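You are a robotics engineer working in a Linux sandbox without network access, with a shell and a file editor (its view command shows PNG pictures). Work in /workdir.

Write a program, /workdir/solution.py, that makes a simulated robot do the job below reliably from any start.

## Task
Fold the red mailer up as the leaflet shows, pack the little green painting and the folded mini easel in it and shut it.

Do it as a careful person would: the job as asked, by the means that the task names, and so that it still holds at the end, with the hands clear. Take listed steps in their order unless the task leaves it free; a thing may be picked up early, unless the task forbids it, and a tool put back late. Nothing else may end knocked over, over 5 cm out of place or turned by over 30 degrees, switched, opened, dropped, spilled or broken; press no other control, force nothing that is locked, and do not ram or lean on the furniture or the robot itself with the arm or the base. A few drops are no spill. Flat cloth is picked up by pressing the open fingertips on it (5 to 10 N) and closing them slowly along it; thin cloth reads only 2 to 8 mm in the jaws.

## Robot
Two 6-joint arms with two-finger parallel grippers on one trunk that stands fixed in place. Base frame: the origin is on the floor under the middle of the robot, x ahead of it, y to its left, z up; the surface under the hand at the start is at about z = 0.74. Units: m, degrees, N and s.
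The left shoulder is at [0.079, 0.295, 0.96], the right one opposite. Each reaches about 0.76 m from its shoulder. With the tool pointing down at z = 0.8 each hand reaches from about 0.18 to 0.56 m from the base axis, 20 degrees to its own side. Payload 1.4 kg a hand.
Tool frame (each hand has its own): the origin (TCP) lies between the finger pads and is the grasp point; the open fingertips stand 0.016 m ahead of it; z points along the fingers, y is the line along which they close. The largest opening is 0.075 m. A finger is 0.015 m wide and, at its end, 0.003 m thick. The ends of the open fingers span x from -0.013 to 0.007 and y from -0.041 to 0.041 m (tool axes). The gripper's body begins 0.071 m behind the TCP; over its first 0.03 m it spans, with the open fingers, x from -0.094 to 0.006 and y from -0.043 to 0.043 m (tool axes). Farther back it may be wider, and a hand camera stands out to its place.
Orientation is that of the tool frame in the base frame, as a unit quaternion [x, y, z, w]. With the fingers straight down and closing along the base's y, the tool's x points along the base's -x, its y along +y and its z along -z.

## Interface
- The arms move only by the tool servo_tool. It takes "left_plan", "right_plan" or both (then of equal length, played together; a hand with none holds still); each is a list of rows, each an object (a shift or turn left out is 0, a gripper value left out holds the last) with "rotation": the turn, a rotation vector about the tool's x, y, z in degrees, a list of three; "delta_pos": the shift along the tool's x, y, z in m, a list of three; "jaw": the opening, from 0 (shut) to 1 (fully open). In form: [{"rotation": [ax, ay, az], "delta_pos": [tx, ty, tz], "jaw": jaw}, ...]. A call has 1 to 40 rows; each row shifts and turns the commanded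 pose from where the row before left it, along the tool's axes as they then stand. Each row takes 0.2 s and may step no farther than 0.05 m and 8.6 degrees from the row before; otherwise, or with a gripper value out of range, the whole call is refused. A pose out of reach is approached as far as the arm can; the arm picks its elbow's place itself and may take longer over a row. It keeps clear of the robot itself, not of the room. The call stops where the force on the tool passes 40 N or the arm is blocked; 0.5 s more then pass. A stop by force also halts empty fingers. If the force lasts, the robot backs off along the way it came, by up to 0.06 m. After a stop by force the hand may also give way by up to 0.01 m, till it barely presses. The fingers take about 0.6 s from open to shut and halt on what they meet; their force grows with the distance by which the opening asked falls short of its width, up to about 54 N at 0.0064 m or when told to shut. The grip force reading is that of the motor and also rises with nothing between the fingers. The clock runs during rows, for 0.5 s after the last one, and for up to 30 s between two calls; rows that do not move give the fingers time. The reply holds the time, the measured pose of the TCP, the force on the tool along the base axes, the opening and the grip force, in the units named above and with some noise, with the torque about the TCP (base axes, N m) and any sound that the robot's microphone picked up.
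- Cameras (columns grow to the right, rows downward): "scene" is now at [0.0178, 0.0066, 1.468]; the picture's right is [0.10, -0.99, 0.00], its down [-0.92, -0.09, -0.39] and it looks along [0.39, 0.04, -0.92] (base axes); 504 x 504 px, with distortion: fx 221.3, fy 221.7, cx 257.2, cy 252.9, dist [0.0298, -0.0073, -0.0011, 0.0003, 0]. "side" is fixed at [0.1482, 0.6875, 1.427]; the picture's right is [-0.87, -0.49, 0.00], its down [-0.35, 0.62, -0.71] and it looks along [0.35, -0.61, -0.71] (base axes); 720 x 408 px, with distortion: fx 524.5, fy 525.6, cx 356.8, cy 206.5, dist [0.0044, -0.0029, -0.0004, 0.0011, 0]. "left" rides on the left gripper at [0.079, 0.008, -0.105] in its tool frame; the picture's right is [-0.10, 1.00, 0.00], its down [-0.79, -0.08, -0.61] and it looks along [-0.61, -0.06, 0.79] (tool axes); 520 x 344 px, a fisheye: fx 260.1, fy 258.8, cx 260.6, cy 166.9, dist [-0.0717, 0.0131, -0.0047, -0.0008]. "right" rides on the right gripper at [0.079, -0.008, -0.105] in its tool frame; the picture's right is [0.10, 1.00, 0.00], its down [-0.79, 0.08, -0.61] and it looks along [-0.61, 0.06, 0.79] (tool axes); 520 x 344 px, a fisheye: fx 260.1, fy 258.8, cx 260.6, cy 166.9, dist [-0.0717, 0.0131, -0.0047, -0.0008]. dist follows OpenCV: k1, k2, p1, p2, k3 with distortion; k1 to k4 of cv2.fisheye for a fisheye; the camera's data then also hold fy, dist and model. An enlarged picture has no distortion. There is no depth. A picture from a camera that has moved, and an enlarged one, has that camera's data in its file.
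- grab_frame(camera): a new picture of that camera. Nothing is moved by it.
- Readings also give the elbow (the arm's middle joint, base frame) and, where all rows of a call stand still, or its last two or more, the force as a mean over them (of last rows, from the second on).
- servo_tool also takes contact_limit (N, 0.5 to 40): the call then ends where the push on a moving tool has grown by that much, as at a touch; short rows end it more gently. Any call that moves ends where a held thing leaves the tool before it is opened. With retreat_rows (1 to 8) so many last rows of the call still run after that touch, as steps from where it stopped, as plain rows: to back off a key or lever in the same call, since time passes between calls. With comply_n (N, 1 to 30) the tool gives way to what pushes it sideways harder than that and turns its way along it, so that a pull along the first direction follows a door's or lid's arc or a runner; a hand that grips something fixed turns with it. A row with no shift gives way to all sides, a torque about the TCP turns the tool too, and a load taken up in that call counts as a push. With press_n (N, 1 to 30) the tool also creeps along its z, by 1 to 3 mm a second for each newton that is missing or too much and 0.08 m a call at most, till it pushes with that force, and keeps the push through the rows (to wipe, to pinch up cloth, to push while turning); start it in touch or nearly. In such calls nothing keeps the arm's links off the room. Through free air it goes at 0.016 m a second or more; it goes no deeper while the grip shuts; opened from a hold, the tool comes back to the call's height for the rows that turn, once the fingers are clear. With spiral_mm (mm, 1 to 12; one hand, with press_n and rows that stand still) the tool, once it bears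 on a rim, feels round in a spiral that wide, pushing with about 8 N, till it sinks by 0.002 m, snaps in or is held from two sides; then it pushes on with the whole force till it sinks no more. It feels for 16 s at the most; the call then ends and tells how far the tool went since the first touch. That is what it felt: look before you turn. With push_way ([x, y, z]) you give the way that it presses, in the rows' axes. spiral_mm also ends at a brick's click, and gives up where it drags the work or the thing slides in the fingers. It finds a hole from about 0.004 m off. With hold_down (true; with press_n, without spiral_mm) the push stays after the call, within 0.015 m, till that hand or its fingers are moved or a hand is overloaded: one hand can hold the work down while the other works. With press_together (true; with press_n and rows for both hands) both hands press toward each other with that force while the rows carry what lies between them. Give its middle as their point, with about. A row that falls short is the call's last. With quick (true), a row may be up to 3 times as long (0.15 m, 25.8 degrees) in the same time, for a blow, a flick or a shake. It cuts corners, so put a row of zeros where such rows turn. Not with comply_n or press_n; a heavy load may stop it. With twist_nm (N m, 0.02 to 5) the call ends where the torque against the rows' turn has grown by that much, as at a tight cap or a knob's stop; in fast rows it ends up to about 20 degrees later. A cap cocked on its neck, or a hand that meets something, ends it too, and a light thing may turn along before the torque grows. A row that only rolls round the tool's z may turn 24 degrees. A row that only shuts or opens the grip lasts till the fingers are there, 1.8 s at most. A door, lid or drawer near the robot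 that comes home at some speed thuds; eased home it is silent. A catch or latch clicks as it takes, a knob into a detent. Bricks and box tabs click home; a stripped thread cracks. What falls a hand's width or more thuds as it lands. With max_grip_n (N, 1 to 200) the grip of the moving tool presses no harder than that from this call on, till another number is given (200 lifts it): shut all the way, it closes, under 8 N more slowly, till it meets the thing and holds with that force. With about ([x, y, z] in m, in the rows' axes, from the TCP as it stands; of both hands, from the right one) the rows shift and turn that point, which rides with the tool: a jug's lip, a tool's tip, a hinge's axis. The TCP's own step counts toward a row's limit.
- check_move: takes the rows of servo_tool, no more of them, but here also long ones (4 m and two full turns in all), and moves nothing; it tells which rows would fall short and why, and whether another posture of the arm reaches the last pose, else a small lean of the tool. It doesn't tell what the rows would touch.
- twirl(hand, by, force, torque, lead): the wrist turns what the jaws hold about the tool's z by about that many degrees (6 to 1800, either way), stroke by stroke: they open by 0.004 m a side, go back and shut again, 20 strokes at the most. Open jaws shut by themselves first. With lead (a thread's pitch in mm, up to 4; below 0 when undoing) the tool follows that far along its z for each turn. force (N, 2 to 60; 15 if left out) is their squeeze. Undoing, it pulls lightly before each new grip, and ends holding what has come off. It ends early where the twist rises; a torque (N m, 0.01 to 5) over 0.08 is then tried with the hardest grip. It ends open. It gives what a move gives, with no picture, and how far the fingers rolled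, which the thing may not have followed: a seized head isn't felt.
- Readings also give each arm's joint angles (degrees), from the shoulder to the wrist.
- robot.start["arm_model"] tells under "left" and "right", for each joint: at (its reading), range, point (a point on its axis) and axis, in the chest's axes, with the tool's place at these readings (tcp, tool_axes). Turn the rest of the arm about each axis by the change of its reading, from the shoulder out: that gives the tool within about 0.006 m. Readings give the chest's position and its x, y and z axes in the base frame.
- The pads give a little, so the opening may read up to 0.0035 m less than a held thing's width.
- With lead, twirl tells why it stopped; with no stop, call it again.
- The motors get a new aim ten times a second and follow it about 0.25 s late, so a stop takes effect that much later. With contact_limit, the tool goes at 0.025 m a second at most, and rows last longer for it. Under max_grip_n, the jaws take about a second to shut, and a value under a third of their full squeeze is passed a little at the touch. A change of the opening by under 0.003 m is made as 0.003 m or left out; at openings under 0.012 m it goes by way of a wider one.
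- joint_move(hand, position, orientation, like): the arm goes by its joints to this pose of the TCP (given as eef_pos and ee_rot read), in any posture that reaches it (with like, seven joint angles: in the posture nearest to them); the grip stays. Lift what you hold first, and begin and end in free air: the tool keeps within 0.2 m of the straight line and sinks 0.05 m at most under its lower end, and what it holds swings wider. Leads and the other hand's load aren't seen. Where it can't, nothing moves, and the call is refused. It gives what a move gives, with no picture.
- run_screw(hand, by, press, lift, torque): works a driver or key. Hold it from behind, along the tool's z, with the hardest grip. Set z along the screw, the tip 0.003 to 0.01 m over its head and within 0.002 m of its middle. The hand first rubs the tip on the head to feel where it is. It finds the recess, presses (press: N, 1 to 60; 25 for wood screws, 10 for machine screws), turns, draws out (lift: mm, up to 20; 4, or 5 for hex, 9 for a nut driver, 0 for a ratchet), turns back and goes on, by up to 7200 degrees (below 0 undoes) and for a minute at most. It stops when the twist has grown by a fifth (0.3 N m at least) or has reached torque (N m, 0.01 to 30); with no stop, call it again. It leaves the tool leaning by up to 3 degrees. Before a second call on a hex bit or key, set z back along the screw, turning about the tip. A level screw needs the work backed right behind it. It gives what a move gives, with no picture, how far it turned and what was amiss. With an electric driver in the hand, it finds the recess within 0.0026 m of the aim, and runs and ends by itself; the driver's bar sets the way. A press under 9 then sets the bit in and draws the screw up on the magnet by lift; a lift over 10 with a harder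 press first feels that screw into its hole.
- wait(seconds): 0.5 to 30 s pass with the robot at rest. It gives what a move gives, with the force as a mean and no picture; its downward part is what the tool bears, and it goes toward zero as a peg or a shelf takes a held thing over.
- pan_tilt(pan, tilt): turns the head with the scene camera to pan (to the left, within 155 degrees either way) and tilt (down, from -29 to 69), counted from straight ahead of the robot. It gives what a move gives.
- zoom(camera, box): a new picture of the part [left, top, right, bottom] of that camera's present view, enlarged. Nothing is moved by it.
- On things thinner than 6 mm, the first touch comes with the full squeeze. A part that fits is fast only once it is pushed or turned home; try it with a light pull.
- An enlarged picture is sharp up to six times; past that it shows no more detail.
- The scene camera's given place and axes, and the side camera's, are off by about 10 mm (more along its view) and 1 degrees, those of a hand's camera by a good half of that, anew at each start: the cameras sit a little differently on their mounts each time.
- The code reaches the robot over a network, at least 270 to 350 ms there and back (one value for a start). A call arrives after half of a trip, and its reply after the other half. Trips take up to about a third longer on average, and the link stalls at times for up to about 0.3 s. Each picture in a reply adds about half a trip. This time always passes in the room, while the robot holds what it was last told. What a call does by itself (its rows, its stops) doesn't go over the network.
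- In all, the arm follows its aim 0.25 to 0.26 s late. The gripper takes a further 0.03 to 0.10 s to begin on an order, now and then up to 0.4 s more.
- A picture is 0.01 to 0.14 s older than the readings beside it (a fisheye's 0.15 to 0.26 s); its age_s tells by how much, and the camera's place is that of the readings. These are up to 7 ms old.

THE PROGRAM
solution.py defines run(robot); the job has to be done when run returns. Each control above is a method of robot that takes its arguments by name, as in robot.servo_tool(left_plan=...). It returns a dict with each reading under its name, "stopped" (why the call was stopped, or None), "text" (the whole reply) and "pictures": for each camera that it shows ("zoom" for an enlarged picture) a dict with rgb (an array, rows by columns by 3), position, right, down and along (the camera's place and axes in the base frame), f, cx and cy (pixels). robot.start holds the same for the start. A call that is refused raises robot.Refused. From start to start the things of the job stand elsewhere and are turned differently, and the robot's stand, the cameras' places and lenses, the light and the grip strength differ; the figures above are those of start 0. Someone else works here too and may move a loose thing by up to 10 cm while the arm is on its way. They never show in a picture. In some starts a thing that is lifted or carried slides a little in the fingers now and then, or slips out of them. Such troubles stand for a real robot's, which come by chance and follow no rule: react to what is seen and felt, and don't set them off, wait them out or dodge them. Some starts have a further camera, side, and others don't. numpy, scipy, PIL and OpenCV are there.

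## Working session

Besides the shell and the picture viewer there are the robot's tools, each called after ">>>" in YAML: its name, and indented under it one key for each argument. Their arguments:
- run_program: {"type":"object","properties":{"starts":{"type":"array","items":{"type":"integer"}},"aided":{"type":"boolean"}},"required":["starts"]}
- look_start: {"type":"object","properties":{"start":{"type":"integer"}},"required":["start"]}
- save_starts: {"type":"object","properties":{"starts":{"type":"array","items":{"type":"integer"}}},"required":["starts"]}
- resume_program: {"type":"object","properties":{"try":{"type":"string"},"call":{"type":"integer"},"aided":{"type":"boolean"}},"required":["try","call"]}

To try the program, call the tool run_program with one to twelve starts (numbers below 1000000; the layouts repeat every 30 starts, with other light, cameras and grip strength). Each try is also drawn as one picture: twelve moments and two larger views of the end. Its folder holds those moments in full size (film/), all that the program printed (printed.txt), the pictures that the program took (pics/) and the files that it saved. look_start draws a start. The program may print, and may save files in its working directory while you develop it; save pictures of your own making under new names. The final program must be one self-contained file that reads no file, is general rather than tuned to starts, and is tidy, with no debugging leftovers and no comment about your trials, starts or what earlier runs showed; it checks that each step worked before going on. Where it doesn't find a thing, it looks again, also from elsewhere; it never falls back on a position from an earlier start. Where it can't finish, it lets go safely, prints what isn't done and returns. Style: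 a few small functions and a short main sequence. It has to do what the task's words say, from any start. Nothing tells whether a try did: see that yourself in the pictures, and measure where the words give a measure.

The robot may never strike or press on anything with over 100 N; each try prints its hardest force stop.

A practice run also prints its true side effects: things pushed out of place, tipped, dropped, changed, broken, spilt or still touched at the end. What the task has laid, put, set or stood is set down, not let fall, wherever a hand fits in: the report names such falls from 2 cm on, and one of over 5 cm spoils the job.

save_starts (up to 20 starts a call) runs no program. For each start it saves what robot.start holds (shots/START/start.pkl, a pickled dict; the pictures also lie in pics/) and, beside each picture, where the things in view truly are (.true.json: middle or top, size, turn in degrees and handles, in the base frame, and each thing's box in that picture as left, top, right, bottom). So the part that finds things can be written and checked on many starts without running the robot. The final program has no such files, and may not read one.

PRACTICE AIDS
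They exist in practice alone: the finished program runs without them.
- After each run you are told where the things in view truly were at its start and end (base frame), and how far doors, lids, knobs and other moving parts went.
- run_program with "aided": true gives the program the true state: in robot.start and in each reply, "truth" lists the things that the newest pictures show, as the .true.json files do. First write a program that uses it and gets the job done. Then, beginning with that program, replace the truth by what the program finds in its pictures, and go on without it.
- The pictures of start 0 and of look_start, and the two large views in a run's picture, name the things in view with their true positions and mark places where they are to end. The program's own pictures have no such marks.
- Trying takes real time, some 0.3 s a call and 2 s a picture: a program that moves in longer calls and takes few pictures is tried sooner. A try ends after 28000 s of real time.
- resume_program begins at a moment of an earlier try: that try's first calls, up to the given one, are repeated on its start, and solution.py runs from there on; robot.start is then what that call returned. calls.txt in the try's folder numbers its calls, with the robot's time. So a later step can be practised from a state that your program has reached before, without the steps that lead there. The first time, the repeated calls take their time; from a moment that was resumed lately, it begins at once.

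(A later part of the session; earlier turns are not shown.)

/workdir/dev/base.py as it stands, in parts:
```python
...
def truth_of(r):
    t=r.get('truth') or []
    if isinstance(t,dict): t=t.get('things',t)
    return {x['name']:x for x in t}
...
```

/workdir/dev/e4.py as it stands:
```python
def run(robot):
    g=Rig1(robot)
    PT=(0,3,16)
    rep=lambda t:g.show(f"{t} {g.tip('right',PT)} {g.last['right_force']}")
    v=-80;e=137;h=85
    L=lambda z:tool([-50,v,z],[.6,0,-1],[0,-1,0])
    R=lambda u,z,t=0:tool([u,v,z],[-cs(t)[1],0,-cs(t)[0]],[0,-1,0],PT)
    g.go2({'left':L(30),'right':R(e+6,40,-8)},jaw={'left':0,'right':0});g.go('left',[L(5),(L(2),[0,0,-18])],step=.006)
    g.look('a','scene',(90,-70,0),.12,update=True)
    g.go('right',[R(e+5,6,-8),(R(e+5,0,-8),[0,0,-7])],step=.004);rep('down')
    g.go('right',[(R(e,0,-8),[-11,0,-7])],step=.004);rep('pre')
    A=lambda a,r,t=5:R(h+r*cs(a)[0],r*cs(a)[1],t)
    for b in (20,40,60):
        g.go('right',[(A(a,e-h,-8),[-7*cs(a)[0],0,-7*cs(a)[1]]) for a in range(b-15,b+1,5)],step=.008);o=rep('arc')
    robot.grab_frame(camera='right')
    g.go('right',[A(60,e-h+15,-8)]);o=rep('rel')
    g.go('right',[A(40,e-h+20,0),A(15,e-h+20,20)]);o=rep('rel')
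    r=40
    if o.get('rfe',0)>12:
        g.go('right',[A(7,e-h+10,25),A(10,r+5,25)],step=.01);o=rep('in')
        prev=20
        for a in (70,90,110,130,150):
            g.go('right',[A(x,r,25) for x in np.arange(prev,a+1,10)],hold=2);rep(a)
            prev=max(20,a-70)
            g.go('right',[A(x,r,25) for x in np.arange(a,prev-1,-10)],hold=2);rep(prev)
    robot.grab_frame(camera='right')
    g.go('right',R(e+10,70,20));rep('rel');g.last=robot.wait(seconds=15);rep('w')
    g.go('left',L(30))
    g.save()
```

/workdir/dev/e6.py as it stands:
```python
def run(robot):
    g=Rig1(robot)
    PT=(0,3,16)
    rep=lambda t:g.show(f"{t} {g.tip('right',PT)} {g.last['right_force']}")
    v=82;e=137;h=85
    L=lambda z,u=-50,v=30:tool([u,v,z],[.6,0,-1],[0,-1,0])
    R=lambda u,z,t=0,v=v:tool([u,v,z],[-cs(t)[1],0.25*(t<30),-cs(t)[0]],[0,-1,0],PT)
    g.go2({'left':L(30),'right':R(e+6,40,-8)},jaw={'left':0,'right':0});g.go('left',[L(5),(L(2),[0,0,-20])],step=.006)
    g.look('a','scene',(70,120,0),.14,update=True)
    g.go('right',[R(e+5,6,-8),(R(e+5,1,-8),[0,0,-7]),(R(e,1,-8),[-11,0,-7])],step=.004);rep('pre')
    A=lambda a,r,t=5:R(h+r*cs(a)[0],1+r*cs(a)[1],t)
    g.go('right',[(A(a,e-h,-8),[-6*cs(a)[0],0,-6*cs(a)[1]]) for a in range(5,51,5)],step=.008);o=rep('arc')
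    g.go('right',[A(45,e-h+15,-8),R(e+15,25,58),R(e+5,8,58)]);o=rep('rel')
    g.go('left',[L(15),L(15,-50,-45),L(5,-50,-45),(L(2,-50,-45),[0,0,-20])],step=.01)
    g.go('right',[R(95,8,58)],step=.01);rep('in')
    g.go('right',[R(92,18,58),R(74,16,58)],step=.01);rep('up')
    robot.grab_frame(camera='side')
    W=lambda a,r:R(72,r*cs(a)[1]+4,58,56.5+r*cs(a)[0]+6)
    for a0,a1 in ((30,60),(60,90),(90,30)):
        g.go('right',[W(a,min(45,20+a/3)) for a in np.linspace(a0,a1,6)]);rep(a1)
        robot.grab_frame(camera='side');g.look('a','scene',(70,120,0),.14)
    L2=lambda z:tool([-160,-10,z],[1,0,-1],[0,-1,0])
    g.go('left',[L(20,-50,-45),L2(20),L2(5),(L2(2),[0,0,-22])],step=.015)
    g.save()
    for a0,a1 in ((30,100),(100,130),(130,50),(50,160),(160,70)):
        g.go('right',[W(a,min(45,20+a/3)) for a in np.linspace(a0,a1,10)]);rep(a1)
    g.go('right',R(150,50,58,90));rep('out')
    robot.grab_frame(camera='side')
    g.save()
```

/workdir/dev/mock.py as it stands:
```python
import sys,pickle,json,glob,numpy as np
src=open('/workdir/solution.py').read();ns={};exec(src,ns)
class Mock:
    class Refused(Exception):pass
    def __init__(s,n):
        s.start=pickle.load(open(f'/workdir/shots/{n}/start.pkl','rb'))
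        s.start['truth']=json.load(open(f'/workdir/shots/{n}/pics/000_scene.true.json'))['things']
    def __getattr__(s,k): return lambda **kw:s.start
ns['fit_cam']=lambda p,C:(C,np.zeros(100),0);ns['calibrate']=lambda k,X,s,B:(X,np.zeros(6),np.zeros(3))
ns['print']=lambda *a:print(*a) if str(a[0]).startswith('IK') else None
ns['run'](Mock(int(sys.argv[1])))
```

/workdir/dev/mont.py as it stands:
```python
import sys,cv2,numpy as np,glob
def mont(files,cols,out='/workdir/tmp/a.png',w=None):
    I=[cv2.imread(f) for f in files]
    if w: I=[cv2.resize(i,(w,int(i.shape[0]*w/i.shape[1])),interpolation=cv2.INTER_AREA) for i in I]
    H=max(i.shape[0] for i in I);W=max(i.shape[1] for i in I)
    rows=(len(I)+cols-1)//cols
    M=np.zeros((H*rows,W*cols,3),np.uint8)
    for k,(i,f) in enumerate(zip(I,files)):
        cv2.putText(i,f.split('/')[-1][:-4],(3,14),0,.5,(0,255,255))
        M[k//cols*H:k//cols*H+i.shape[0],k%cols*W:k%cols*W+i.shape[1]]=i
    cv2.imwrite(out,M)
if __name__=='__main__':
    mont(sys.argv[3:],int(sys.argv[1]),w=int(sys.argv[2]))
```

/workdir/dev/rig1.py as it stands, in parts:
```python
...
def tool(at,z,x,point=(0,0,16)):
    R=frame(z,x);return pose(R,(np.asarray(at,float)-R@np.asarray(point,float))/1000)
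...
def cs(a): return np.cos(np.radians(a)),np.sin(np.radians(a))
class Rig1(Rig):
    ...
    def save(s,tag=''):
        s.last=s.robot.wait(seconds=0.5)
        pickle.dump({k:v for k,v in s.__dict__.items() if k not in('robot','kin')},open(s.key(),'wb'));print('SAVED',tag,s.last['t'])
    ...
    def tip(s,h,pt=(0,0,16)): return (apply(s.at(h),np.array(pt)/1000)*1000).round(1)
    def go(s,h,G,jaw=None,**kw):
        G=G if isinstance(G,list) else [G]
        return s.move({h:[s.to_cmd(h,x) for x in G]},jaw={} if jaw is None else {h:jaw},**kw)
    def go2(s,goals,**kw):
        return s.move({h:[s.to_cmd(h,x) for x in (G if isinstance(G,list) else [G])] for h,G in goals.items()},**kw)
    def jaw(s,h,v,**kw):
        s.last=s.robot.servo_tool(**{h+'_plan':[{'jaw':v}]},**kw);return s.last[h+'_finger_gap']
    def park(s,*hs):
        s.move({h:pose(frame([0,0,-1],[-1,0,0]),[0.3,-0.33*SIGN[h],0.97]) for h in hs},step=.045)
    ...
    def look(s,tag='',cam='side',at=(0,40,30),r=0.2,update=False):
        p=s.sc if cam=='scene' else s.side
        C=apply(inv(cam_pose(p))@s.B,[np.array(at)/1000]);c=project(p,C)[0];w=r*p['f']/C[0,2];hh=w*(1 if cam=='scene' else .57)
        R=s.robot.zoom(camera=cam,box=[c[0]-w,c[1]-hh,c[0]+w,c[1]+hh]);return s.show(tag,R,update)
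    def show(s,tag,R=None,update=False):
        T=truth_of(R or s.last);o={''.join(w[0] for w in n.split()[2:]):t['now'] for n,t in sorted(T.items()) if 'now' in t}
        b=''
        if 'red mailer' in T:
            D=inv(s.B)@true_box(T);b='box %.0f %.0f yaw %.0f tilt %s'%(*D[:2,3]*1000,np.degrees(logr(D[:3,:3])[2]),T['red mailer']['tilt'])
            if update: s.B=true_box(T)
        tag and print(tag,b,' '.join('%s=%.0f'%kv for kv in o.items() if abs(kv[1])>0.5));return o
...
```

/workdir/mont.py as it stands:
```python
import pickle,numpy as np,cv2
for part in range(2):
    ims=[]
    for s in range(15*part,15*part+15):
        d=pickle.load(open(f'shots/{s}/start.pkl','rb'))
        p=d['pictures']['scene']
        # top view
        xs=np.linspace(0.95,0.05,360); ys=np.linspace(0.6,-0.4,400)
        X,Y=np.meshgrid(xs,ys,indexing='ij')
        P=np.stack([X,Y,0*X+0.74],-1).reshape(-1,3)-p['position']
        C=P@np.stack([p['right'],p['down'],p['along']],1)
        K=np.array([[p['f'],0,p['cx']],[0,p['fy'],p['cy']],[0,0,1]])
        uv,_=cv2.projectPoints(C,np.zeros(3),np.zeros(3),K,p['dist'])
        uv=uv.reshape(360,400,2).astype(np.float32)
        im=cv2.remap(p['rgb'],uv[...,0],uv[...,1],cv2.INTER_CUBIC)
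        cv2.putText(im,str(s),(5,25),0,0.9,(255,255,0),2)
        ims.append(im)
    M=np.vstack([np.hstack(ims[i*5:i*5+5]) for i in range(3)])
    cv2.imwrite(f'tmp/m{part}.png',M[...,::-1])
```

>>> run_program:
  starts: [14,44,74]
  aided: true

```text
start 14: the program ran to its end; ended at 157 s after 87 calls; force stops 0; side effects: none; picture: runs/026_start14/film.png
truly, at the start (base frame, m): red mailer middle [0.397, 0.016, 0.741], turned -98.0 degrees; little green painting middle [0.405, -0.271, 0.748], turned 179.0 degrees; red mailer inside top [0.401, 0.016, 0.743], turned -98.0 degrees; folded mini easel middle [0.51, -0.235, 0.749], turned -61.0 degrees; drain hopper middle [0.335, 0.54, 0.765], turned -90.0 degrees; red mailer right inner wall middle [0.37, -0.165, 0.741], turned to 0.0 degrees (shut 90.0, open 0.0); catch beaker middle [0.335, 0.315, 0.775], turned -90.0 degrees; red mailer right wall top middle [0.375, -0.133, 0.741], turned to 0.0 degrees (shut 90.0, open 0.0); thumb nut middle [0.431, 0.315, 0.757], turned -90.0 degrees; red mailer right outer wall middle [0.38, -0.1, 0.741], turned to -0.0 degrees (shut 90.0, open 0.0); thumb nut middle [0.483, 0.315, 0.757], turned -90.0 degrees; spacer tube middle [0.529, 0.315, 0.787], turned -90.0 degrees; red mailer right back ear middle [0.465, -0.104, 0.741], turned to 0.0 degrees (shut 90.0, open 0.0); red mailer right front ear middle [0.297, -0.08, 0.741], turned to -0.0 degrees (shut 90.0, open 0.0); peg board middle [0.505, 0.315, 0.753], turned -90.0 degrees; spacer tube middle [0.579, 0.315, 0.787], turned -90.0 degrees
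truly, at the end (base frame, m): red mailer middle [0.398, 0.016, 0.742], turned -98.0 degrees; little green painting middle [0.405, -0.271, 0.748], turned 179.0 degrees; red mailer inside top [0.402, 0.015, 0.743], turned -98.0 degrees; folded mini easel middle [0.51, -0.235, 0.749], turned -61.0 degrees; red mailer left inner wall middle [0.424, 0.197, 0.747], turned to 11.0 degrees (shut 90.0, open 0.0); red mailer right outer wall middle [0.38, -0.101, 0.742], turned to 0.0 degrees (shut 90.0, open 0.0); thumb nut middle [0.431, 0.315, 0.757], turned -90.0 degrees; thumb nut middle [0.483, 0.315, 0.757], turned -90.0 degrees; red mailer left wall top middle [0.42, 0.165, 0.742], turned to -0.7 degrees (shut 90.0, open 0.0); red mailer back wall middle [0.483, 0.003, 0.742], turned to -0.0 degrees (shut 90.0, open 0.0); red mailer right back ear middle [0.465, -0.105, 0.745], turned to 7.5 degrees (shut 90.0, open 0.0); red mailer front wall middle [0.313, 0.029, 0.742], turned to 0.1 degrees (shut 90.0, open 0.0); red mailer right wall top middle [0.375, -0.133, 0.742], turned to 6.8 degrees (shut 90.0, open 0.0); red mailer right front ear middle [0.298, -0.079, 0.75], turned to 20.9 degrees (shut 90.0, open 0.0); spacer tube middle [0.529, 0.315, 0.787], turned -90.0 degrees; peg board middle [0.505, 0.315, 0.753], turned -90.0 degrees
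truly, parts that move: red mailer right inner wall turns from 90 (shut) to 0 (open) degrees: 0 at the start, 0 to 22 on the way, 5.6 at the end; red mailer right wall top turns from 90 (shut) to 0 (open) degrees: 0 at the start, 0 to 24.9 on the way, 6.8 at the end; red mailer right outer wall turns from 90 (shut) to 0 (open) degrees: -0 at the start, -0 to 3.6 on the way, 0 at the end; red mailer right back ear turns from 90 (shut) to 0 (open) degrees: 0 at the start, 0 to 30.3 on the way, 7.5 at the end; red mailer right front ear turns from 90 (shut) to 0 (open) degrees: -0 at the start, -0 to 49.5 on the way, 20.9 at the end; red mailer left inner wall turns from 90 (shut) to 0 (open) degrees: 0 at the start, 0 to 32.3 on the way, 11 at the end; red mailer left front ear turns from 90 (shut) to 0 (open) degrees: -0 at the start, -0.1 to 19.5 on the way, 8.2 at the end; red mailer left wall top turns from 90 (shut) to 0 (open) degrees: 0 at the start, -0.7 to 14.9 on the way, -0.7 at the end
cal [ 0.9164  2.8021 -5.9494] [-0.3  0.5  0.1  0.1  0.1  0.2  0.1  2.   1.6] [-0.972  -2.8047  1.1008] rms 0.63 tips [ 0.5 -0.2 -0.5  0.1]
cal [-0.669   0.4069 -3.6025] [-0.5  0.7 -0.1  0.9  0.6 -0.2  2.8  2.5 -4.2] [11.3989  3.2835 -0.5506] rms 0.73 tips [ 0.8  0.2 -1.1  0.4]
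right front ear {'tilt': -8, 'N': 6, 'down': 7, 'follow': 0.5, 'step': 0.008, 'lean': 0} z0 -0.1 pre [133.9 -77.6  -0.4]  12(-1.9) 21(-2.0) 35(-2.0) 50(-2.2) rest 21.0
IK right 0.063 [ 30.  84.  15.  88. 111.  42.] [119.9716  80.      48.9605]
IK right 0.042 [ 31.  90.   2.  88. 113.  44.] [116.2338  80.      52.0782]
IK right 0.056 [ 32.  90.   2.  88. 114.  46.] [112.2267  80.      54.887 ]
IK right 0.11 [ 30.  78.  22.  88. 113.  43.] [126.8404  80.      62.6848]
right back ear {'tilt': -8, 'N': 3, 'down': 7, 'follow': 0.5, 'step': 0.008, 'lean': 0} z0 -1.8 pre [134.   80.7  -1.6]  12(-1.2) 22(-1.2) 30(1.9) 7(13.7) rest 7.4
right inner wall {'tilt': -8, 'N': 6, 'down': 7, 'follow': 0.5, 'step': 0.008, 'lean': 0} z0 0.1 pre [207.8   2.5  -0.9]  4(5.4) 7(11.2) 13(19.3) 22(24.0) rest 5.6
left front ear {'tilt': 0, 'N': 6, 'down': 7, 'follow': 0.5, 'step': 0.008, 'lean': 0} z0 -0.5 pre [-131.5  -80.2   -0.2]  7(-0.5) 20(-0.9) 8(20.5) 8(28.7) rest 8.2
left back ear {'tilt': 0, 'N': 6, 'down': 7, 'follow': 0.5, 'step': 0.008, 'lean': 0.3} z0 -0.1 pre [-136.8   72.2   -0. ]  8(0.4) 17(1.0) 30(2.4) 44(3.3) rest 18.3
left inner wall {'tilt': -8, 'N': 9, 'down': 7, 'follow': 0.7, 'step': 0.008, 'lean': 0} z0 -1.2 pre [-206.1   -0.7   -1.2]  4(4.1) 10(9.2) 18(14.8) 32(14.4) rest 11.0

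start 44: the program ran to its end; ended at 153 s after 87 calls; force stops 0; side effects: none; picture: runs/026_start44/film.png
truly, at the start (base frame, m): red mailer middle [0.397, 0.016, 0.741], turned -98.0 degrees; little green painting middle [0.405, -0.271, 0.748], turned 179.0 degrees; red mailer inside top [0.401, 0.016, 0.743], turned -98.0 degrees; folded mini easel middle [0.51, -0.235, 0.749], turned -61.0 degrees; red mailer front wall middle [0.312, 0.029, 0.741], turned to 0.0 degrees (shut 90.0, open 0.0); red mailer left front ear middle [0.329, 0.137, 0.741], turned to -0.0 degrees (shut 90.0, open 0.0); red mailer right front ear middle [0.297, -0.08, 0.741], turned to -0.0 degrees (shut 90.0, open 0.0); red mailer left outer wall middle [0.414, 0.133, 0.741], turned to -0.0 degrees (shut 90.0, open 0.0); red mailer right outer wall middle [0.38, -0.1, 0.741], turned to -0.0 degrees (shut 90.0, open 0.0); red mailer left wall top middle [0.419, 0.166, 0.741], turned to 0.0 degrees (shut 90.0, open 0.0); red mailer right wall top middle [0.375, -0.133, 0.741], turned to 0.0 degrees (shut 90.0, open 0.0); red mailer back wall middle [0.482, 0.004, 0.741], turned to -0.0 degrees (shut 90.0, open 0.0); red mailer left inner wall middle [0.423, 0.198, 0.741], turned to 0.0 degrees (shut 90.0, open 0.0); red mailer right inner wall middle [0.37, -0.165, 0.741], turned to 0.0 degrees (shut 90.0, open 0.0); red mailer left back ear middle [0.496, 0.113, 0.741], turned to 0.0 degrees (shut 90.0, open 0.0); red mailer right back ear middle [0.465, -0.104, 0.741], turned to 0.0 degrees (shut 90.0, open 0.0)
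truly, at the end (base frame, m): red mailer middle [0.398, 0.015, 0.742], turned -98.0 degrees; little green painting middle [0.405, -0.271, 0.748], turned 179.0 degrees; red mailer inside top [0.402, 0.015, 0.743], turned -98.0 degrees; folded mini easel middle [0.51, -0.235, 0.749], turned -61.0 degrees; red mailer right outer wall middle [0.382, -0.102, 0.742], turned to 0.1 degrees (shut 90.0, open 0.0); red mailer left inner wall middle [0.423, 0.196, 0.746], turned to 2.5 degrees (shut 90.0, open 0.0); thumb nut middle [0.431, 0.315, 0.757], turned -90.0 degrees; red mailer left wall top middle [0.419, 0.165, 0.742], turned to 4.5 degrees (shut 90.0, open 0.0); red mailer right back ear middle [0.467, -0.104, 0.749], turned to 17.6 degrees (shut 90.0, open 0.0); thumb nut middle [0.483, 0.315, 0.757], turned -90.0 degrees; red mailer back wall middle [0.484, 0.003, 0.742], turned to -0.0 degrees (shut 90.0, open 0.0); red mailer right wall top middle [0.377, -0.134, 0.742], turned to 3.6 degrees (shut 90.0, open 0.0); red mailer right front ear middle [0.299, -0.08, 0.75], turned to 20.5 degrees (shut 90.0, open 0.0); red mailer front wall middle [0.313, 0.027, 0.742], turned to 0.1 degrees (shut 90.0, open 0.0); catch beaker middle [0.335, 0.315, 0.775], turned -90.0 degrees; peg board middle [0.505, 0.315, 0.753], turned -90.0 degrees
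truly, parts that move: red mailer front wall turns from 90 (shut) to 0 (open) degrees: 0 at the start, 0 to 0.1 on the way, 0.1 at the end; red mailer left front ear turns from 90 (shut) to 0 (open) degrees: -0 at the start, -0 to 48.4 on the way, 20.2 at the end; red mailer right front ear turns from 90 (shut) to 0 (open) degrees: -0 at the start, -0 to 49.1 on the way, 20.5 at the end; red mailer left outer wall turns from 90 (shut) to 0 (open) degrees: -0 at the start, -0 to 4.1 on the way, 0 at the end; red mailer right outer wall turns from 90 (shut) to 0 (open) degrees: -0 at the start, -0 to 2.7 on the way, 0.1 at the end; red mailer left wall top turns from 90 (shut) to 0 (open) degrees: 0 at the start, 0 to 20.8 on the way, 4.5 at the end; red mailer right wall top turns from 90 (shut) to 0 (open) degrees: 0 at the start, 0 to 18.9 on the way, 3.6 at the end; red mailer back wall turns from 90 (shut) to 0 (open) degrees: -0 at the start, -0 to 0.1 on the way, -0 at the end
cal [ 3.6229 -6.0756  7.1452] [-0.3 -0.5 -0.4  0.1 -0.3  0.5  0.1  2.   1.7] [ 0.7627 -2.6796 -0.6669] rms 0.59 tips [ 1.3  0.3 -0.8  0.5]
cal [-0.8235  1.5161  7.3857] [-0.   0.6 -0.1  1.   0.6 -0.3  2.8  2.6 -3.9] [10.4579  2.4445 -0.7953] rms 0.7 tips [ 0.3 -0.4 -0.8  0.3]
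right front ear {'tilt': -8, 'N': 6, 'down': 12, 'follow': 0.5, 'step': 0.008, 'lean': 0} z0 -1.0 pre [133.1 -78.6  -0.6]  11(-1.1) 20(-1.3) 35(-1.6) 49(-2.3) rest 20.5
right back ear {'tilt': -8, 'N': 9, 'down': 7, 'follow': 0.5, 'step': 0.008, 'lean': 0.3} z0 -0.4 pre [131.2  75.4  -0.1]  9(-0.2) 18(-0.2) 31(-0.6) 44(-0.5) rest 17.7
right inner wall {'tilt': -8, 'N': 6, 'down': 7, 'follow': 0.7, 'step': 0.008, 'lean': 0} z0 -1.3 pre [208.    2.4  -1.1]  4(6.8) 7(12.3) 13(19.4) 27(19.2) rest 7.6
left front ear {'tilt': -8, 'N': 6, 'down': 7, 'follow': 0.5, 'step': 0.008, 'lean': -0.2} z0 -0.1 pre [-133.1  -76.4   -0. ]  11(-0.7) 18(-0.7) 34(-1.0) 48(-1.3) rest 20.2
left back ear {'tilt': -8, 'N': 6, 'down': 4, 'follow': 0.5, 'step': 0.008, 'lean': 0.3} z0 1.2 pre [-132.6   76.4    0.5]  10(-1.6) 18(-1.6) 32(-1.3) 45(-1.1) rest 18.5
left inner wall {'tilt': -8, 'N': 6, 'down': 7, 'follow': 0.5, 'step': 0.008, 'lean': 0.3} z0 -0.4 pre [-209.4   -6.9   -0.4]  2(4.7) 5(10.7) 11(20.8) 17(28.6) rest 2.5

start 74: the program ran to its end; ended at 156 s after 87 calls; force stops 0; side effects: none; picture: runs/026_start74/film.png
truly, at the start (base frame, m): red mailer middle [0.397, 0.016, 0.741], turned -98.0 degrees; little green painting middle [0.405, -0.271, 0.748], turned 179.0 degrees; red mailer inside top [0.401, 0.016, 0.743], turned -98.0 degrees; folded mini easel middle [0.51, -0.235, 0.749], turned -61.0 degrees; red mailer front wall middle [0.312, 0.029, 0.741], turned to 0.0 degrees (shut 90.0, open 0.0); red mailer left front ear middle [0.329, 0.137, 0.741], turned to -0.0 degrees (shut 90.0, open 0.0); red mailer right inner wall middle [0.37, -0.165, 0.741], turned to 0.0 degrees (shut 90.0, open 0.0); red mailer left outer wall middle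 [0.414, 0.133, 0.741], turned to -0.0 degrees (shut 90.0, open 0.0); red mailer right wall top middle [0.375, -0.133, 0.741], turned to 0.0 degrees (shut 90.0, open 0.0); red mailer left wall top middle [0.419, 0.166, 0.741], turned to 0.0 degrees (shut 90.0, open 0.0); red mailer right outer wall middle [0.38, -0.1, 0.741], turned to -0.0 degrees (shut 90.0, open 0.0); red mailer left inner wall middle [0.423, 0.198, 0.741], turned to 0.0 degrees (shut 90.0, open 0.0); red mailer right front ear middle [0.297, -0.08, 0.741], turned to -0.0 degrees (shut 90.0, open 0.0); red mailer back wall middle [0.482, 0.004, 0.741], turned to -0.0 degrees (shut 90.0, open 0.0); red mailer left back ear middle [0.496, 0.113, 0.741], turned to 0.0 degrees (shut 90.0, open 0.0); red mailer right back ear middle [0.465, -0.104, 0.741], turned to 0.0 degrees (shut 90.0, open 0.0)
truly, at the end (base frame, m): red mailer middle [0.397, 0.015, 0.742], turned -98.0 degrees; little green painting middle [0.405, -0.271, 0.748], turned 179.0 degrees; red mailer inside top [0.401, 0.015, 0.743], turned -98.0 degrees; folded mini easel middle [0.51, -0.235, 0.749], turned -61.0 degrees; red mailer left inner wall middle [0.423, 0.196, 0.747], turned to 11.0 degrees (shut 90.0, open 0.0); red mailer right outer wall middle [0.381, -0.101, 0.742], turned to 0.1 degrees (shut 90.0, open 0.0); thumb nut middle [0.431, 0.315, 0.757], turned -90.0 degrees; thumb nut middle [0.483, 0.315, 0.757], turned -90.0 degrees; red mailer left wall top middle [0.419, 0.165, 0.742], turned to -0.4 degrees (shut 90.0, open 0.0); red mailer right back ear middle [0.466, -0.104, 0.75], turned to 19.3 degrees (shut 90.0, open 0.0); red mailer back wall middle [0.483, 0.003, 0.742], turned to -0.0 degrees (shut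 90.0, open 0.0); red mailer right wall top middle [0.376, -0.134, 0.742], turned to -0.6 degrees (shut 90.0, open 0.0); red mailer right front ear middle [0.298, -0.08, 0.75], turned to 21.1 degrees (shut 90.0, open 0.0); red mailer front wall middle [0.313, 0.028, 0.742], turned to 0.1 degrees (shut 90.0, open 0.0); spacer tube middle [0.529, 0.315, 0.787], turned -90.0 degrees; peg board middle [0.505, 0.315, 0.753], turned -90.0 degrees
truly, parts that move: red mailer front wall turns from 90 (shut) to 0 (open) degrees: 0 at the start, 0 to 0.2 on the way, 0.1 at the end; red mailer left front ear turns from 90 (shut) to 0 (open) degrees: -0 at the start, -0 to 50.1 on the way, 21.3 at the end; red mailer right inner wall turns from 90 (shut) to 0 (open) degrees: 0 at the start, 0 to 32.7 on the way, 11.3 at the end; red mailer left outer wall turns from 90 (shut) to 0 (open) degrees: -0 at the start, -0 to 0.1 on the way, 0.1 at the end; red mailer right wall top turns from 90 (shut) to 0 (open) degrees: 0 at the start, -0.6 to 15 on the way, -0.6 at the end; red mailer left wall top turns from 90 (shut) to 0 (open) degrees: 0 at the start, -0.4 to 14.8 on the way, -0.4 at the end; red mailer right outer wall turns from 90 (shut) to 0 (open) degrees: -0 at the start, -0 to 0.1 on the way, 0.1 at the end; red mailer left inner wall turns from 90 (shut) to 0 (open) degrees: 0 at the start, 0 to 31.6 on the way, 11 at the end
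cal [  6.323    0.1036 -13.4074] [ 0.4 -0.   0.5  0.3 -0.   0.1  0.3  2.1  1.9] [-0.4068 -1.2119 -0.2434] rms 0.61 tips [ 0.8 -0.2 -0.   0.1]
cal [-1.6162 -0.8604  4.485 ] [-0.2  0.2 -0.6  1.   0.5  0.   2.6  2.6 -3.8] [11.6429  1.9929 -0.201 ] rms 0.7 tips [ 0.4 -0.3 -1.6  0.7]
right front ear {'tilt': -8, 'N': 6, 'down': 7, 'follow': 0.5, 'step': 0.03, 'lean': 0} z0 0.2 pre [134.6 -77.7  -0.5]  11(-2.0) 21(-2.0) 35(-2.3) 50(-2.2) rest 21.1
right back ear {'tilt': -8, 'N': 6, 'down': 7, 'follow': 0.5, 'step': 0.008, 'lean': 0.3} z0 -0.2 pre [132.8  76.3   0.1]  8(-0.4) 18(-0.5) 33(-0.5) 46(-0.4) rest 19.3
right inner wall {'tilt': -15, 'N': 9, 'down': 7, 'follow': 0.5, 'step': 0.008, 'lean': 0} z0 -1.0 pre [208.3   2.9  -1.2]  6(4.6) 10(9.6) 18(14.5) 33(14.2) rest 11.3
left front ear {'tilt': -8, 'N': 9, 'down': 7, 'follow': 0.25, 'step': 0.008, 'lean': 0} z0 -1.1 pre [-132.9  -78.6   -0.8]  8(-0.6) 17(-0.4) 35(-1.3) 50(-1.5) rest 21.3
IK left 0.025 [ 32.  81.  21.  87. 122.  25.] [-112.27     78.4079   54.8204]
left back ear {'tilt': -8, 'N': 9, 'down': 7, 'follow': 0.5, 'step': 0.008, 'lean': 0.1} z0 -0.4 pre [-131.3   77.4   -0.4]  11(-1.1) 19(-0.8) 33(-1.5) 46(-1.1) rest 19.1
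left inner wall {'tilt': -3, 'N': 12, 'down': 7, 'follow': 0.5, 'step': 0.008, 'lean': 0} z0 -0.8 pre [-205.6    1.4   -1. ]  3(2.9) 8(7.0) 17(14.3) 32(13.7) rest 11.0
```

```bash
cd /workdir; python3 - <<'E'
s=open('dev/e6.py').read()
s=s.replace("A(a,e-h,-8),[-6*cs(a)[0],0,-6*cs(a)[1]]","A(a,e-h,-8-.4*a),[-8*cs(a)[0],0,-8*cs(a)[1]]").replace("[-11,0,-7]","[-13,0,-7]").replace("R(e+5,8,58)","R(e+5,9,58)").replace("R(95,8,58)","R(95,9,58)")
s=s.replace("g.look('a','scene',(70,120,0),.14)\n","g.look('a','scene',(0,130,0),.14)\n")
open('dev/e6.py','w').write(s)
E
./mk dev/e6.py; python3 dev/mock.py 14
```

```text
(no output)
```

>>> resume_program:
  try: "009_start14"
  call: 28
  aided: true

```text
start 14: the program ran to its end; ended at 118 s after 29 calls; force stops 0; side effects: mailer left inner is still touched; picture: runs/027_start14/film.png
truly, at the start (base frame, m): red mailer middle [0.397, 0.016, 0.741], turned -98.0 degrees; little green painting middle [0.405, -0.271, 0.748], turned 179.0 degrees; red mailer inside top [0.401, 0.016, 0.743], turned -98.0 degrees; folded mini easel middle [0.51, -0.235, 0.749], turned -61.0 degrees; drain hopper middle [0.335, 0.54, 0.765], turned -90.0 degrees; red mailer right inner wall middle [0.37, -0.165, 0.741], turned to 0.0 degrees (shut 90.0, open 0.0); catch beaker middle [0.335, 0.315, 0.775], turned -90.0 degrees; red mailer right wall top middle [0.375, -0.133, 0.741], turned to 0.0 degrees (shut 90.0, open 0.0); thumb nut middle [0.431, 0.315, 0.757], turned -90.0 degrees; red mailer right outer wall middle [0.38, -0.1, 0.741], turned to -0.0 degrees (shut 90.0, open 0.0); thumb nut middle [0.483, 0.315, 0.757], turned -90.0 degrees; spacer tube middle [0.529, 0.315, 0.787], turned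 -90.0 degrees; red mailer right back ear middle [0.465, -0.104, 0.741], turned to 0.0 degrees (shut 90.0, open 0.0); red mailer right front ear middle [0.297, -0.08, 0.741], turned to -0.0 degrees (shut 90.0, open 0.0); peg board middle [0.505, 0.315, 0.753], turned -90.0 degrees; spacer tube middle [0.579, 0.315, 0.787], turned -90.0 degrees
truly, at the end (base frame, m): red mailer middle [0.41, 0.022, 0.742], turned -90.0 degrees; little green painting middle [0.405, -0.271, 0.748], turned 179.0 degrees; red mailer inside top [0.414, 0.022, 0.743], turned -90.0 degrees; folded mini easel middle [0.51, -0.235, 0.749], turned -61.0 degrees; red mailer left inner wall middle [0.409, 0.206, 0.741], turned to 0.7 degrees (shut 90.0, open 0.0); red mailer left wall top middle [0.409, 0.173, 0.741], turned to -0.6 degrees (shut 90.0, open 0.0); red mailer left outer wall middle [0.409, 0.14, 0.741], turned to -0.0 degrees (shut 90.0, open 0.0); red mailer right inner wall middle [0.411, -0.161, 0.742], turned to -0.0 degrees (shut 90.0, open 0.0); red mailer right wall top middle [0.411, -0.129, 0.742], turned to -0.0 degrees (shut 90.0, open 0.0); red mailer right back ear middle [0.495, -0.079, 0.76], turned to 47.4 degrees (shut 90.0, open 0.0); red mailer left back ear middle [0.494, 0.133, 0.742], turned to 0.0 degrees (shut 90.0, open 0.0); red mailer right outer wall middle [0.411, -0.096, 0.742], turned to 0.1 degrees (shut 90.0, open 0.0); red mailer left front ear middle [0.324, 0.132, 0.742], turned to 0.1 degrees (shut 90.0, open 0.0); thumb nut middle [0.431, 0.315, 0.757], turned -90.0 degrees; thumb nut middle [0.483, 0.315, 0.757], turned -90.0 degrees; catch beaker middle [0.335, 0.315, 0.775], turned -90.0 degrees
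truly, parts that move: red mailer right inner wall turns from 90 (shut) to 0 (open) degrees: 0 at the start, 0 to 0 on the way, -0 at the end; red mailer right wall top turns from 90 (shut) to 0 (open) degrees: 0 at the start, 0 to 0 on the way, -0 at the end; red mailer right outer wall turns from 90 (shut) to 0 (open) degrees: -0 at the start, -0 to 0.1 on the way, 0.1 at the end; red mailer right back ear turns from 90 (shut) to 0 (open) degrees: 0 at the start, 0 to 89.2 on the way, 47.4 at the end; red mailer right front ear turns from 90 (shut) to 0 (open) degrees: -0 at the start, -0 to 0.2 on the way, 0.2 at the end; red mailer left inner wall turns from 90 (shut) to 0 (open) degrees: 0 at the start, 0 to 0.7 on the way, 0.7 at the end; red mailer left front ear turns from 90 (shut) to 0 (open) degrees: -0 at the start, -0 to 0.1 on the way, 0.1 at the end; red mailer left wall top turns from 90 (shut) to 0 (open) degrees: 0 at the start, -0.6 to 0 on the way, -0.6 at the end
a box 0 0 yaw 0 tilt 0 
pre [132.2  78.9   0.2] [-4.3, -10.0, 2.9] box 0 0 yaw 0 tilt 0 
arc [115.4  80.1  39.1] [-4.4, -5.8, 1.9] box 0 0 yaw 0 tilt 0 rbe=49
rel [144.5  79.9   8.8] [-1.1, 1.2, 1.8] box 0 0 yaw 0 tilt 0 rbe=21
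in [96.8 78.8 10.7] [-3.2, -0.8, 1.8] box 0 0 yaw 0 tilt 0 rbe=44
up [79.9 81.5 12.1] [-2.3, -2.8, -0.6] box -4 4 yaw 3 tilt 0 rbe=75
60 [74.9 85.4 32.9] [1.8, -1.1, -2.1] box -5 6 yaw 5 tilt 0 rbe=86
a box -5 6 yaw 5 tilt 0 rbe=86
90 [75.3 62.5 45. ] [2.1, -1.4, -0.9] box -5 6 yaw 5 tilt 0 rbe=82
a box -5 6 yaw 5 tilt 0 rbe=82
30 [65.4 73.8 45.3] [-5.8, -2.0, 12.5] box -9 11 yaw 8 tilt 0 rbe=89
a box -9 11 yaw 8 tilt 0 rbe=89
SAVED  100.0
100 [72.7 51.2 47.7] [2.3, -0.3, -1.6] box -8 12 yaw 8 tilt 0 liw=1 lwt=-1 rbe=51
130 [73.4 31.5 39.2] [1.6, -0.4, -0.8] box -8 12 yaw 8 tilt 0 liw=1 lwt=-1 rbe=51
50 [70.7 87.6 34. ] [-2.8, 0.7, 1.2] box -8 12 yaw 8 tilt 0 liw=1 lwt=-1 rbe=49
160 [72.6 17.7 22.3] [1.1, -1.3, 1.1] box -8 12 yaw 8 tilt 0 liw=1 lwt=-1 rbe=47
70 [72.5 79.6 46. ] [-1.5, 0.7, 0.8] box -8 12 yaw 8 tilt 0 liw=1 lwt=-1 rbe=47
out [149.2  94.2  48.8] [-2.1, 1.1, 0.3] box -8 12 yaw 8 tilt 0 liw=1 lwt=-1 rbe=47
SAVED  117.8
```

```bash
cd /workdir; cat > dev/e6.py <<'E'
def run(robot):
    g=Rig1(robot)
    PT=(0,3,16)
    rep=lambda t:g.show(f"{t} {g.tip('right',PT)} {g.last['right_force']}")
    v=178;e=127;h=77.5
    L=lambda z,u=-50,v=110:tool([u,v,z],[.6,0.2*(v>0),-1],[0,-1,0])
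    R=lambda u,z,t=0,v=v,l=0:tool([u,v,z],[-cs(t)[1],0.45 if t<30 else l,-cs(t)[0]],[0,-1,0],PT)
    g.go2({'left':L(30),'right':R(e+6,40,-8)},jaw={'left':0,'right':0});g.go('left',[L(5),(L(2),[0,0,-20])],step=.006)
    g.look('a','scene',(40,130,0),.14,update=True)
    g.go('right',[R(e+5,8,-8),(R(e+5,2,-8),[0,0,-7]),(R(e,2,-8),[-13,0,-7])],step=.004);rep('pre')
    A=lambda a,r,t=5:R(h+r*cs(a)[0],2+r*cs(a)[1],t)
    g.go('right',[(A(a,e-h,-8-.4*a),[-8*cs(a)[0],0,-8*cs(a)[1]]) for a in range(5,51,5)],step=.008);o=rep('arc')
    g.go('right',[A(45,e-h+15,-8),R(e+15,25,58),R(e+5,8,58)]);o=rep('rel')
    g.go('left',[L(15),L(15,-50,-45),L(5,-50,-45),(L(2,-50,-45),[0,0,-20])],step=.02)
    g.save()
    g.go('right',[R(92,6,58)],step=.01);rep('in')
    g.go('right',[R(92,15,58)],step=.01);rep('up')
    g.go('right',[R(92,30,58,172)],step=.01);rep('up')
    g.go('right',[R(92,50,58,165)],step=.01);rep('up')
    robot.grab_frame(camera='side')
    g.go('right',[R(65,40,58,165)],step=.01);rep('up')
    W=lambda a,r:R(65,r*cs(a)[1]+4,58,56.5+r*cs(a)[0]+6)
    for a0,a1 in ((25,45),(45,70),(70,90),(90,15)):
        g.go('right',[W(a,105) for a in np.linspace(a0,a1,6)]);rep(a1)
        robot.grab_frame(camera='side');g.look('a','scene',(0,130,0),.14)
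    g.save()
E
./mk dev/e6.py; python3 dev/mock.py 14
```

```text
IK right 0.01 [ 30.  90.   2.  84. 126.  30.] [105.1169 171.4342  54.2105]
```

```bash
cd /workdir; sed -i 's/0.45 if t<30/0.55 if t<30/' dev/e6.py; ./mk dev/e6.py; python3 dev/mock.py 14
```

```text
(no output)
```

>>> resume_program:
  try: "009_start14"
  call: 28
  aided: true

```text
start 14: the program ran to its end; ended at 104 s after 27 calls; force stops 0; side effects: mailer is still touched; picture: runs/028_start14/film.png
truly, at the start (base frame, m): red mailer middle [0.397, 0.016, 0.741], turned -98.0 degrees; little green painting middle [0.405, -0.271, 0.748], turned 179.0 degrees; red mailer inside top [0.401, 0.016, 0.743], turned -98.0 degrees; folded mini easel middle [0.51, -0.235, 0.749], turned -61.0 degrees; drain hopper middle [0.335, 0.54, 0.765], turned -90.0 degrees; red mailer right inner wall middle [0.37, -0.165, 0.741], turned to 0.0 degrees (shut 90.0, open 0.0); catch beaker middle [0.335, 0.315, 0.775], turned -90.0 degrees; red mailer right wall top middle [0.375, -0.133, 0.741], turned to 0.0 degrees (shut 90.0, open 0.0); thumb nut middle [0.431, 0.315, 0.757], turned -90.0 degrees; red mailer right outer wall middle [0.38, -0.1, 0.741], turned to -0.0 degrees (shut 90.0, open 0.0); thumb nut middle [0.483, 0.315, 0.757], turned -90.0 degrees; spacer tube middle [0.529, 0.315, 0.787], turned -90.0 degrees; red mailer right back ear middle [0.465, -0.104, 0.741], turned to 0.0 degrees (shut 90.0, open 0.0); red mailer right front ear middle [0.297, -0.08, 0.741], turned to -0.0 degrees (shut 90.0, open 0.0); peg board middle [0.505, 0.315, 0.753], turned -90.0 degrees; spacer tube middle [0.579, 0.315, 0.787], turned -90.0 degrees
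truly, at the end (base frame, m): red mailer middle [0.407, 0.016, 0.741], turned -90.0 degrees; little green painting middle [0.405, -0.271, 0.748], turned 179.0 degrees; red mailer inside top [0.411, 0.016, 0.743], turned -90.0 degrees; folded mini easel middle [0.51, -0.235, 0.749], turned -61.0 degrees; red mailer right lid wing middle [0.578, -0.083, 0.746], turned to 11.1 degrees (shut 90.0, open 0.0); red mailer left front ear middle [0.322, 0.126, 0.742], turned to 0.0 degrees (shut 90.0, open 0.0); red mailer left outer wall middle [0.407, 0.134, 0.742], turned to 0.0 degrees (shut 90.0, open 0.0); red mailer right back ear middle [0.491, -0.094, 0.742], turned to 0.1 degrees (shut 90.0, open 0.0); red mailer front wall middle [0.321, 0.016, 0.742], turned to 0.2 degrees (shut 90.0, open 0.0); red mailer left wall top middle [0.407, 0.167, 0.742], turned to -0.0 degrees (shut 90.0, open 0.0); red mailer lid middle [0.577, 0.015, 0.742], turned to 0.0 degrees (shut 90.0, open 0.0); red mailer back wall middle [0.493, 0.016, 0.742], turned to -0.0 degrees (shut 90.0, open 0.0); red mailer left inner wall middle [0.407, 0.199, 0.742], turned to -0.0 degrees (shut 90.0, open 0.0); red mailer left back ear middle [0.492, 0.125, 0.742], turned to 0.2 degrees (shut 90.0, open 0.0); red mailer right outer wall middle [0.406, -0.102, 0.742], turned to 0.2 degrees (shut 90.0, open 0.0); red mailer tuck flap middle [0.658, 0.015, 0.742], turned to 0.0 degrees (shut 90.0, open 0.0)
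truly, parts that move: red mailer right inner wall turns from 90 (shut) to 0 (open) degrees: 0 at the start, 0 to 0 on the way, -0 at the end; red mailer right wall top turns from 90 (shut) to 0 (open) degrees: 0 at the start, 0 to 0 on the way, -0 at the end; red mailer right outer wall turns from 90 (shut) to 0 (open) degrees: -0 at the start, -0 to 0.2 on the way, 0.2 at the end; red mailer right back ear turns from 90 (shut) to 0 (open) degrees: 0 at the start, 0 to 0.1 on the way, 0.1 at the end; red mailer right front ear turns from 90 (shut) to 0 (open) degrees: -0 at the start, -0 to -0 on the way, 0 at the end; red mailer left inner wall turns from 90 (shut) to 0 (open) degrees: 0 at the start, 0 to 0 on the way, -0 at the end; red mailer left front ear turns from 90 (shut) to 0 (open) degrees: -0 at the start, -0 to -0 on the way, 0 at the end; red mailer left wall top turns from 90 (shut) to 0 (open) degrees: 0 at the start, 0 to 0 on the way, -0 at the end
a box 0 0 yaw 0 tilt 0 
pre [121.3 171.1   0.4] [-6.0, -9.5, 7.5] box 0 0 yaw 0 tilt 0 
arc [ 87.1 178.4  31.1] [-3.0, -1.6, 0.1] box 4 4 yaw 2 tilt 0 rlw=11
rel [133.8 178.3   7.8] [-4.5, 1.5, 0.3] box 4 4 yaw 2 tilt 0 rlw=11
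SAVED  82.6
in [ 98.  187.8   4.7] [3.3, -4.9, 0.6] box -1 9 yaw 7 tilt 0 rlw=6
up [ 96.7 187.8   8.4] [2.6, -4.6, -0.9] box -1 10 yaw 8 tilt 0 rlw=9
up [ 93.  174.   24.8] [2.8, 0.1, -2.3] box -1 10 yaw 8 tilt 0 rlw=11
up [ 92.9 166.6  45.2] [3.5, -0.4, -1.0] box -1 10 yaw 8 tilt 0 rlw=11
up [ 64.9 162.9  41.5] [-3.0, -0.7, 1.9] box -1 10 yaw 8 tilt 0 rlw=11
45 [ 65.6 133.4  76.4] [3.5, -1.2, -1.7] box -1 10 yaw 8 tilt 0 rlw=11
a box -1 10 yaw 8 tilt 0 rlw=11
70 [ 66.   95.4 100.2] [1.9, 0.0, -1.7] box -1 10 yaw 8 tilt 0 rlw=11
a box -1 10 yaw 8 tilt 0 rlw=11
90 [ 66.   59.8 107.4] [2.4, -0.5, -0.9] box -1 10 yaw 8 tilt 0 
a box -1 10 yaw 8 tilt 0 rlw=11
15 [ 64.7 163.9  31.5] [-3.3, 0.0, 1.4] box -1 10 yaw 8 tilt 0 rlw=11
a box -1 10 yaw 8 tilt 0 rlw=11
SAVED  104.1
```

```bash
cd /workdir; d=$(ls -d runs/* | tail -1); python3 dev/mont.py 2 0 $(ls $d/pics/*side.png | tail -4); grep wait $d/calls.txt
```

```text
28 58.0 s wait
36 82.6 s wait
55 104.1 s wait
```

View /workdir/tmp/a.png

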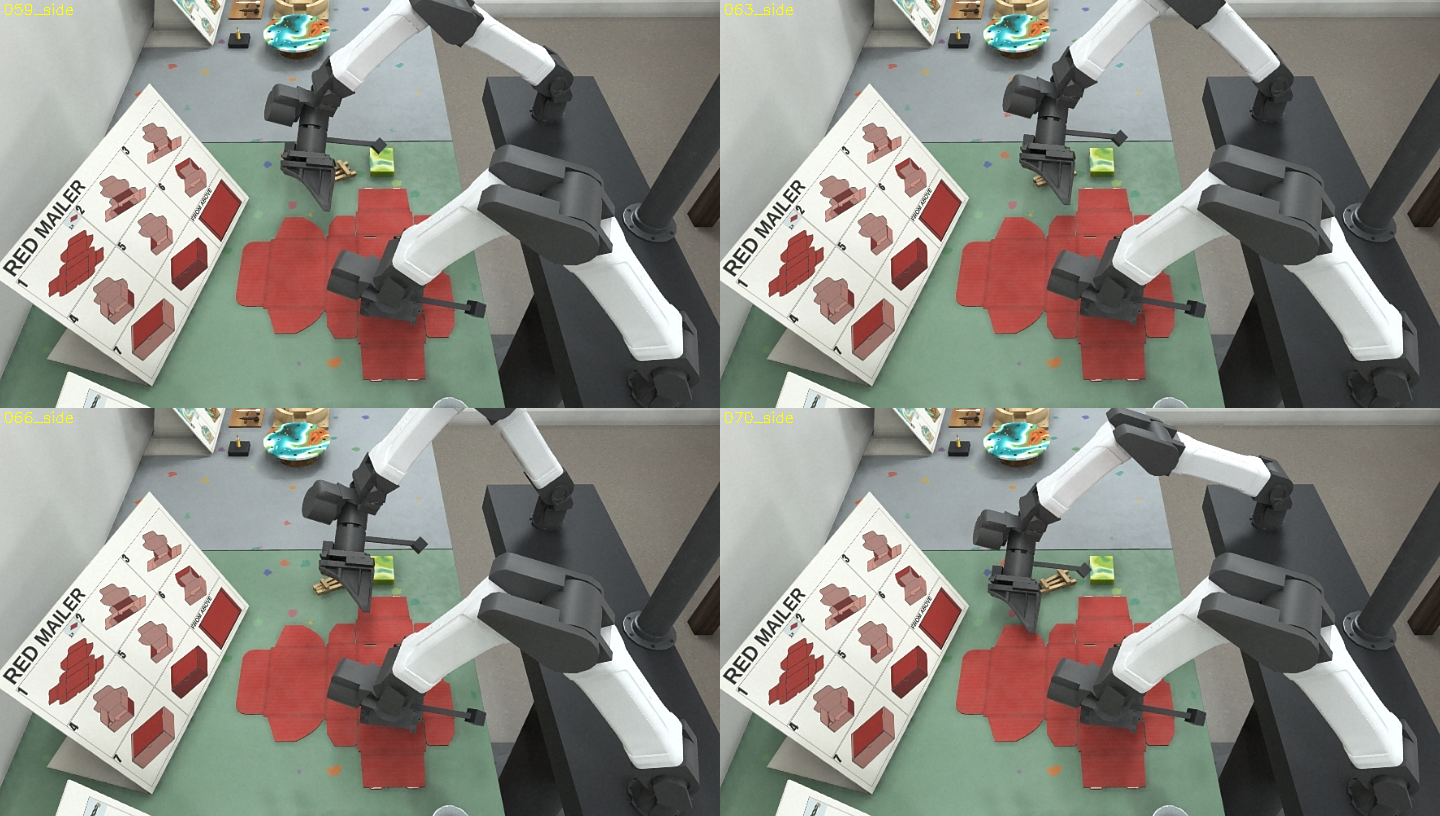

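```bash
cd /workdir; cat > dev/e8.py <<'E'
def run(robot):
    g=Rig1(robot)
    PT=(3,-3,16)
    rep=lambda t:g.show(f"{t} {g.tip('right',PT)} {g.last['right_force']}")
    u=45;e=115.5;h=56.5
    L=lambda z,u=-10,v=30:tool([u,v,z],[.8,0,-1],[0,-1,0])
    R=lambda v,z,t=0:tool([u,-v,z],[-.25,cs(t)[1],-cs(t)[0]],[1,0,0],PT)
    g.go2({'left':L(30),'right':R(e+6,40,-8)},jaw={'left':0,'right':0});g.go('left',[L(5),(L(2),[0,0,-22])],step=.006)
    g.look('a','scene',(0,-30,0),.12,update=True)
    g.go('right',[R(e+5,6,-8),(R(e+5,0,-8),[0,0,-7]),(R(e,0,-8),[0,12,-7])],step=.004);rep('pre')
    A=lambda a,r,t=5:R(h+r*cs(a)[0],r*cs(a)[1],t)
    g.go('right',[(A(a,e-h,-8-.4*a),[0,7*cs(a)[0],-7*cs(a)[1]]) for a in range(5,51,5)],step=.008);o=rep('arc')
    g.go('right',[A(45,e-h+15,-8),A(15,e-h+12,10)]);o=rep('rel')
    g.go('left',[L(15),L(15,-70),L(5,-70),(L(2,-70),[0,0,-20])],step=.02)
    g.go('right',[A(6,e-h+8,25),A(8,52,25)]+[A(a,48,25) for a in (20,35,50,65)]+[A(a,48,15) for a in (80,95,110,130,150)],step=.01);o=rep('in')
    g.go('right',[A(a,48,15) for a in (130,110,90,70,50)],step=.02);o=rep('back')
    P=lambda z,v=-60:tool([30,v,z],[0,0,-1],[1,0,0])
    g.go('left',L(40,-70));g.park('left')
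    g.go('right',[A(55,100,0),P(90,-66)],jaw=.6);g.go('right',P(35,-63));g.jaw('right',0);g.go('right',P(35,-56.5));rep('grip')
    g.save()
    for z in (55,85,125):
        g.go('right',P(z),step=.01,hold=3);robot.grab_frame(camera='side')
        for at in ((0,130,0),(0,-50,0)):
            R_=robot.zoom(camera='scene',box=[150,200,300,290] if at[1]>0 else [140,270,300,330])
            print(z,{k[11:]:(t.get('now',t.get('tilt')),round(t['centre'][2]*1000-740)) for k,t in truth_of(R_).items() if 'red' in k and 'centre' in t})
E
./mk dev/e8.py; python3 dev/mock.py 14
```

```text
(no output)
```

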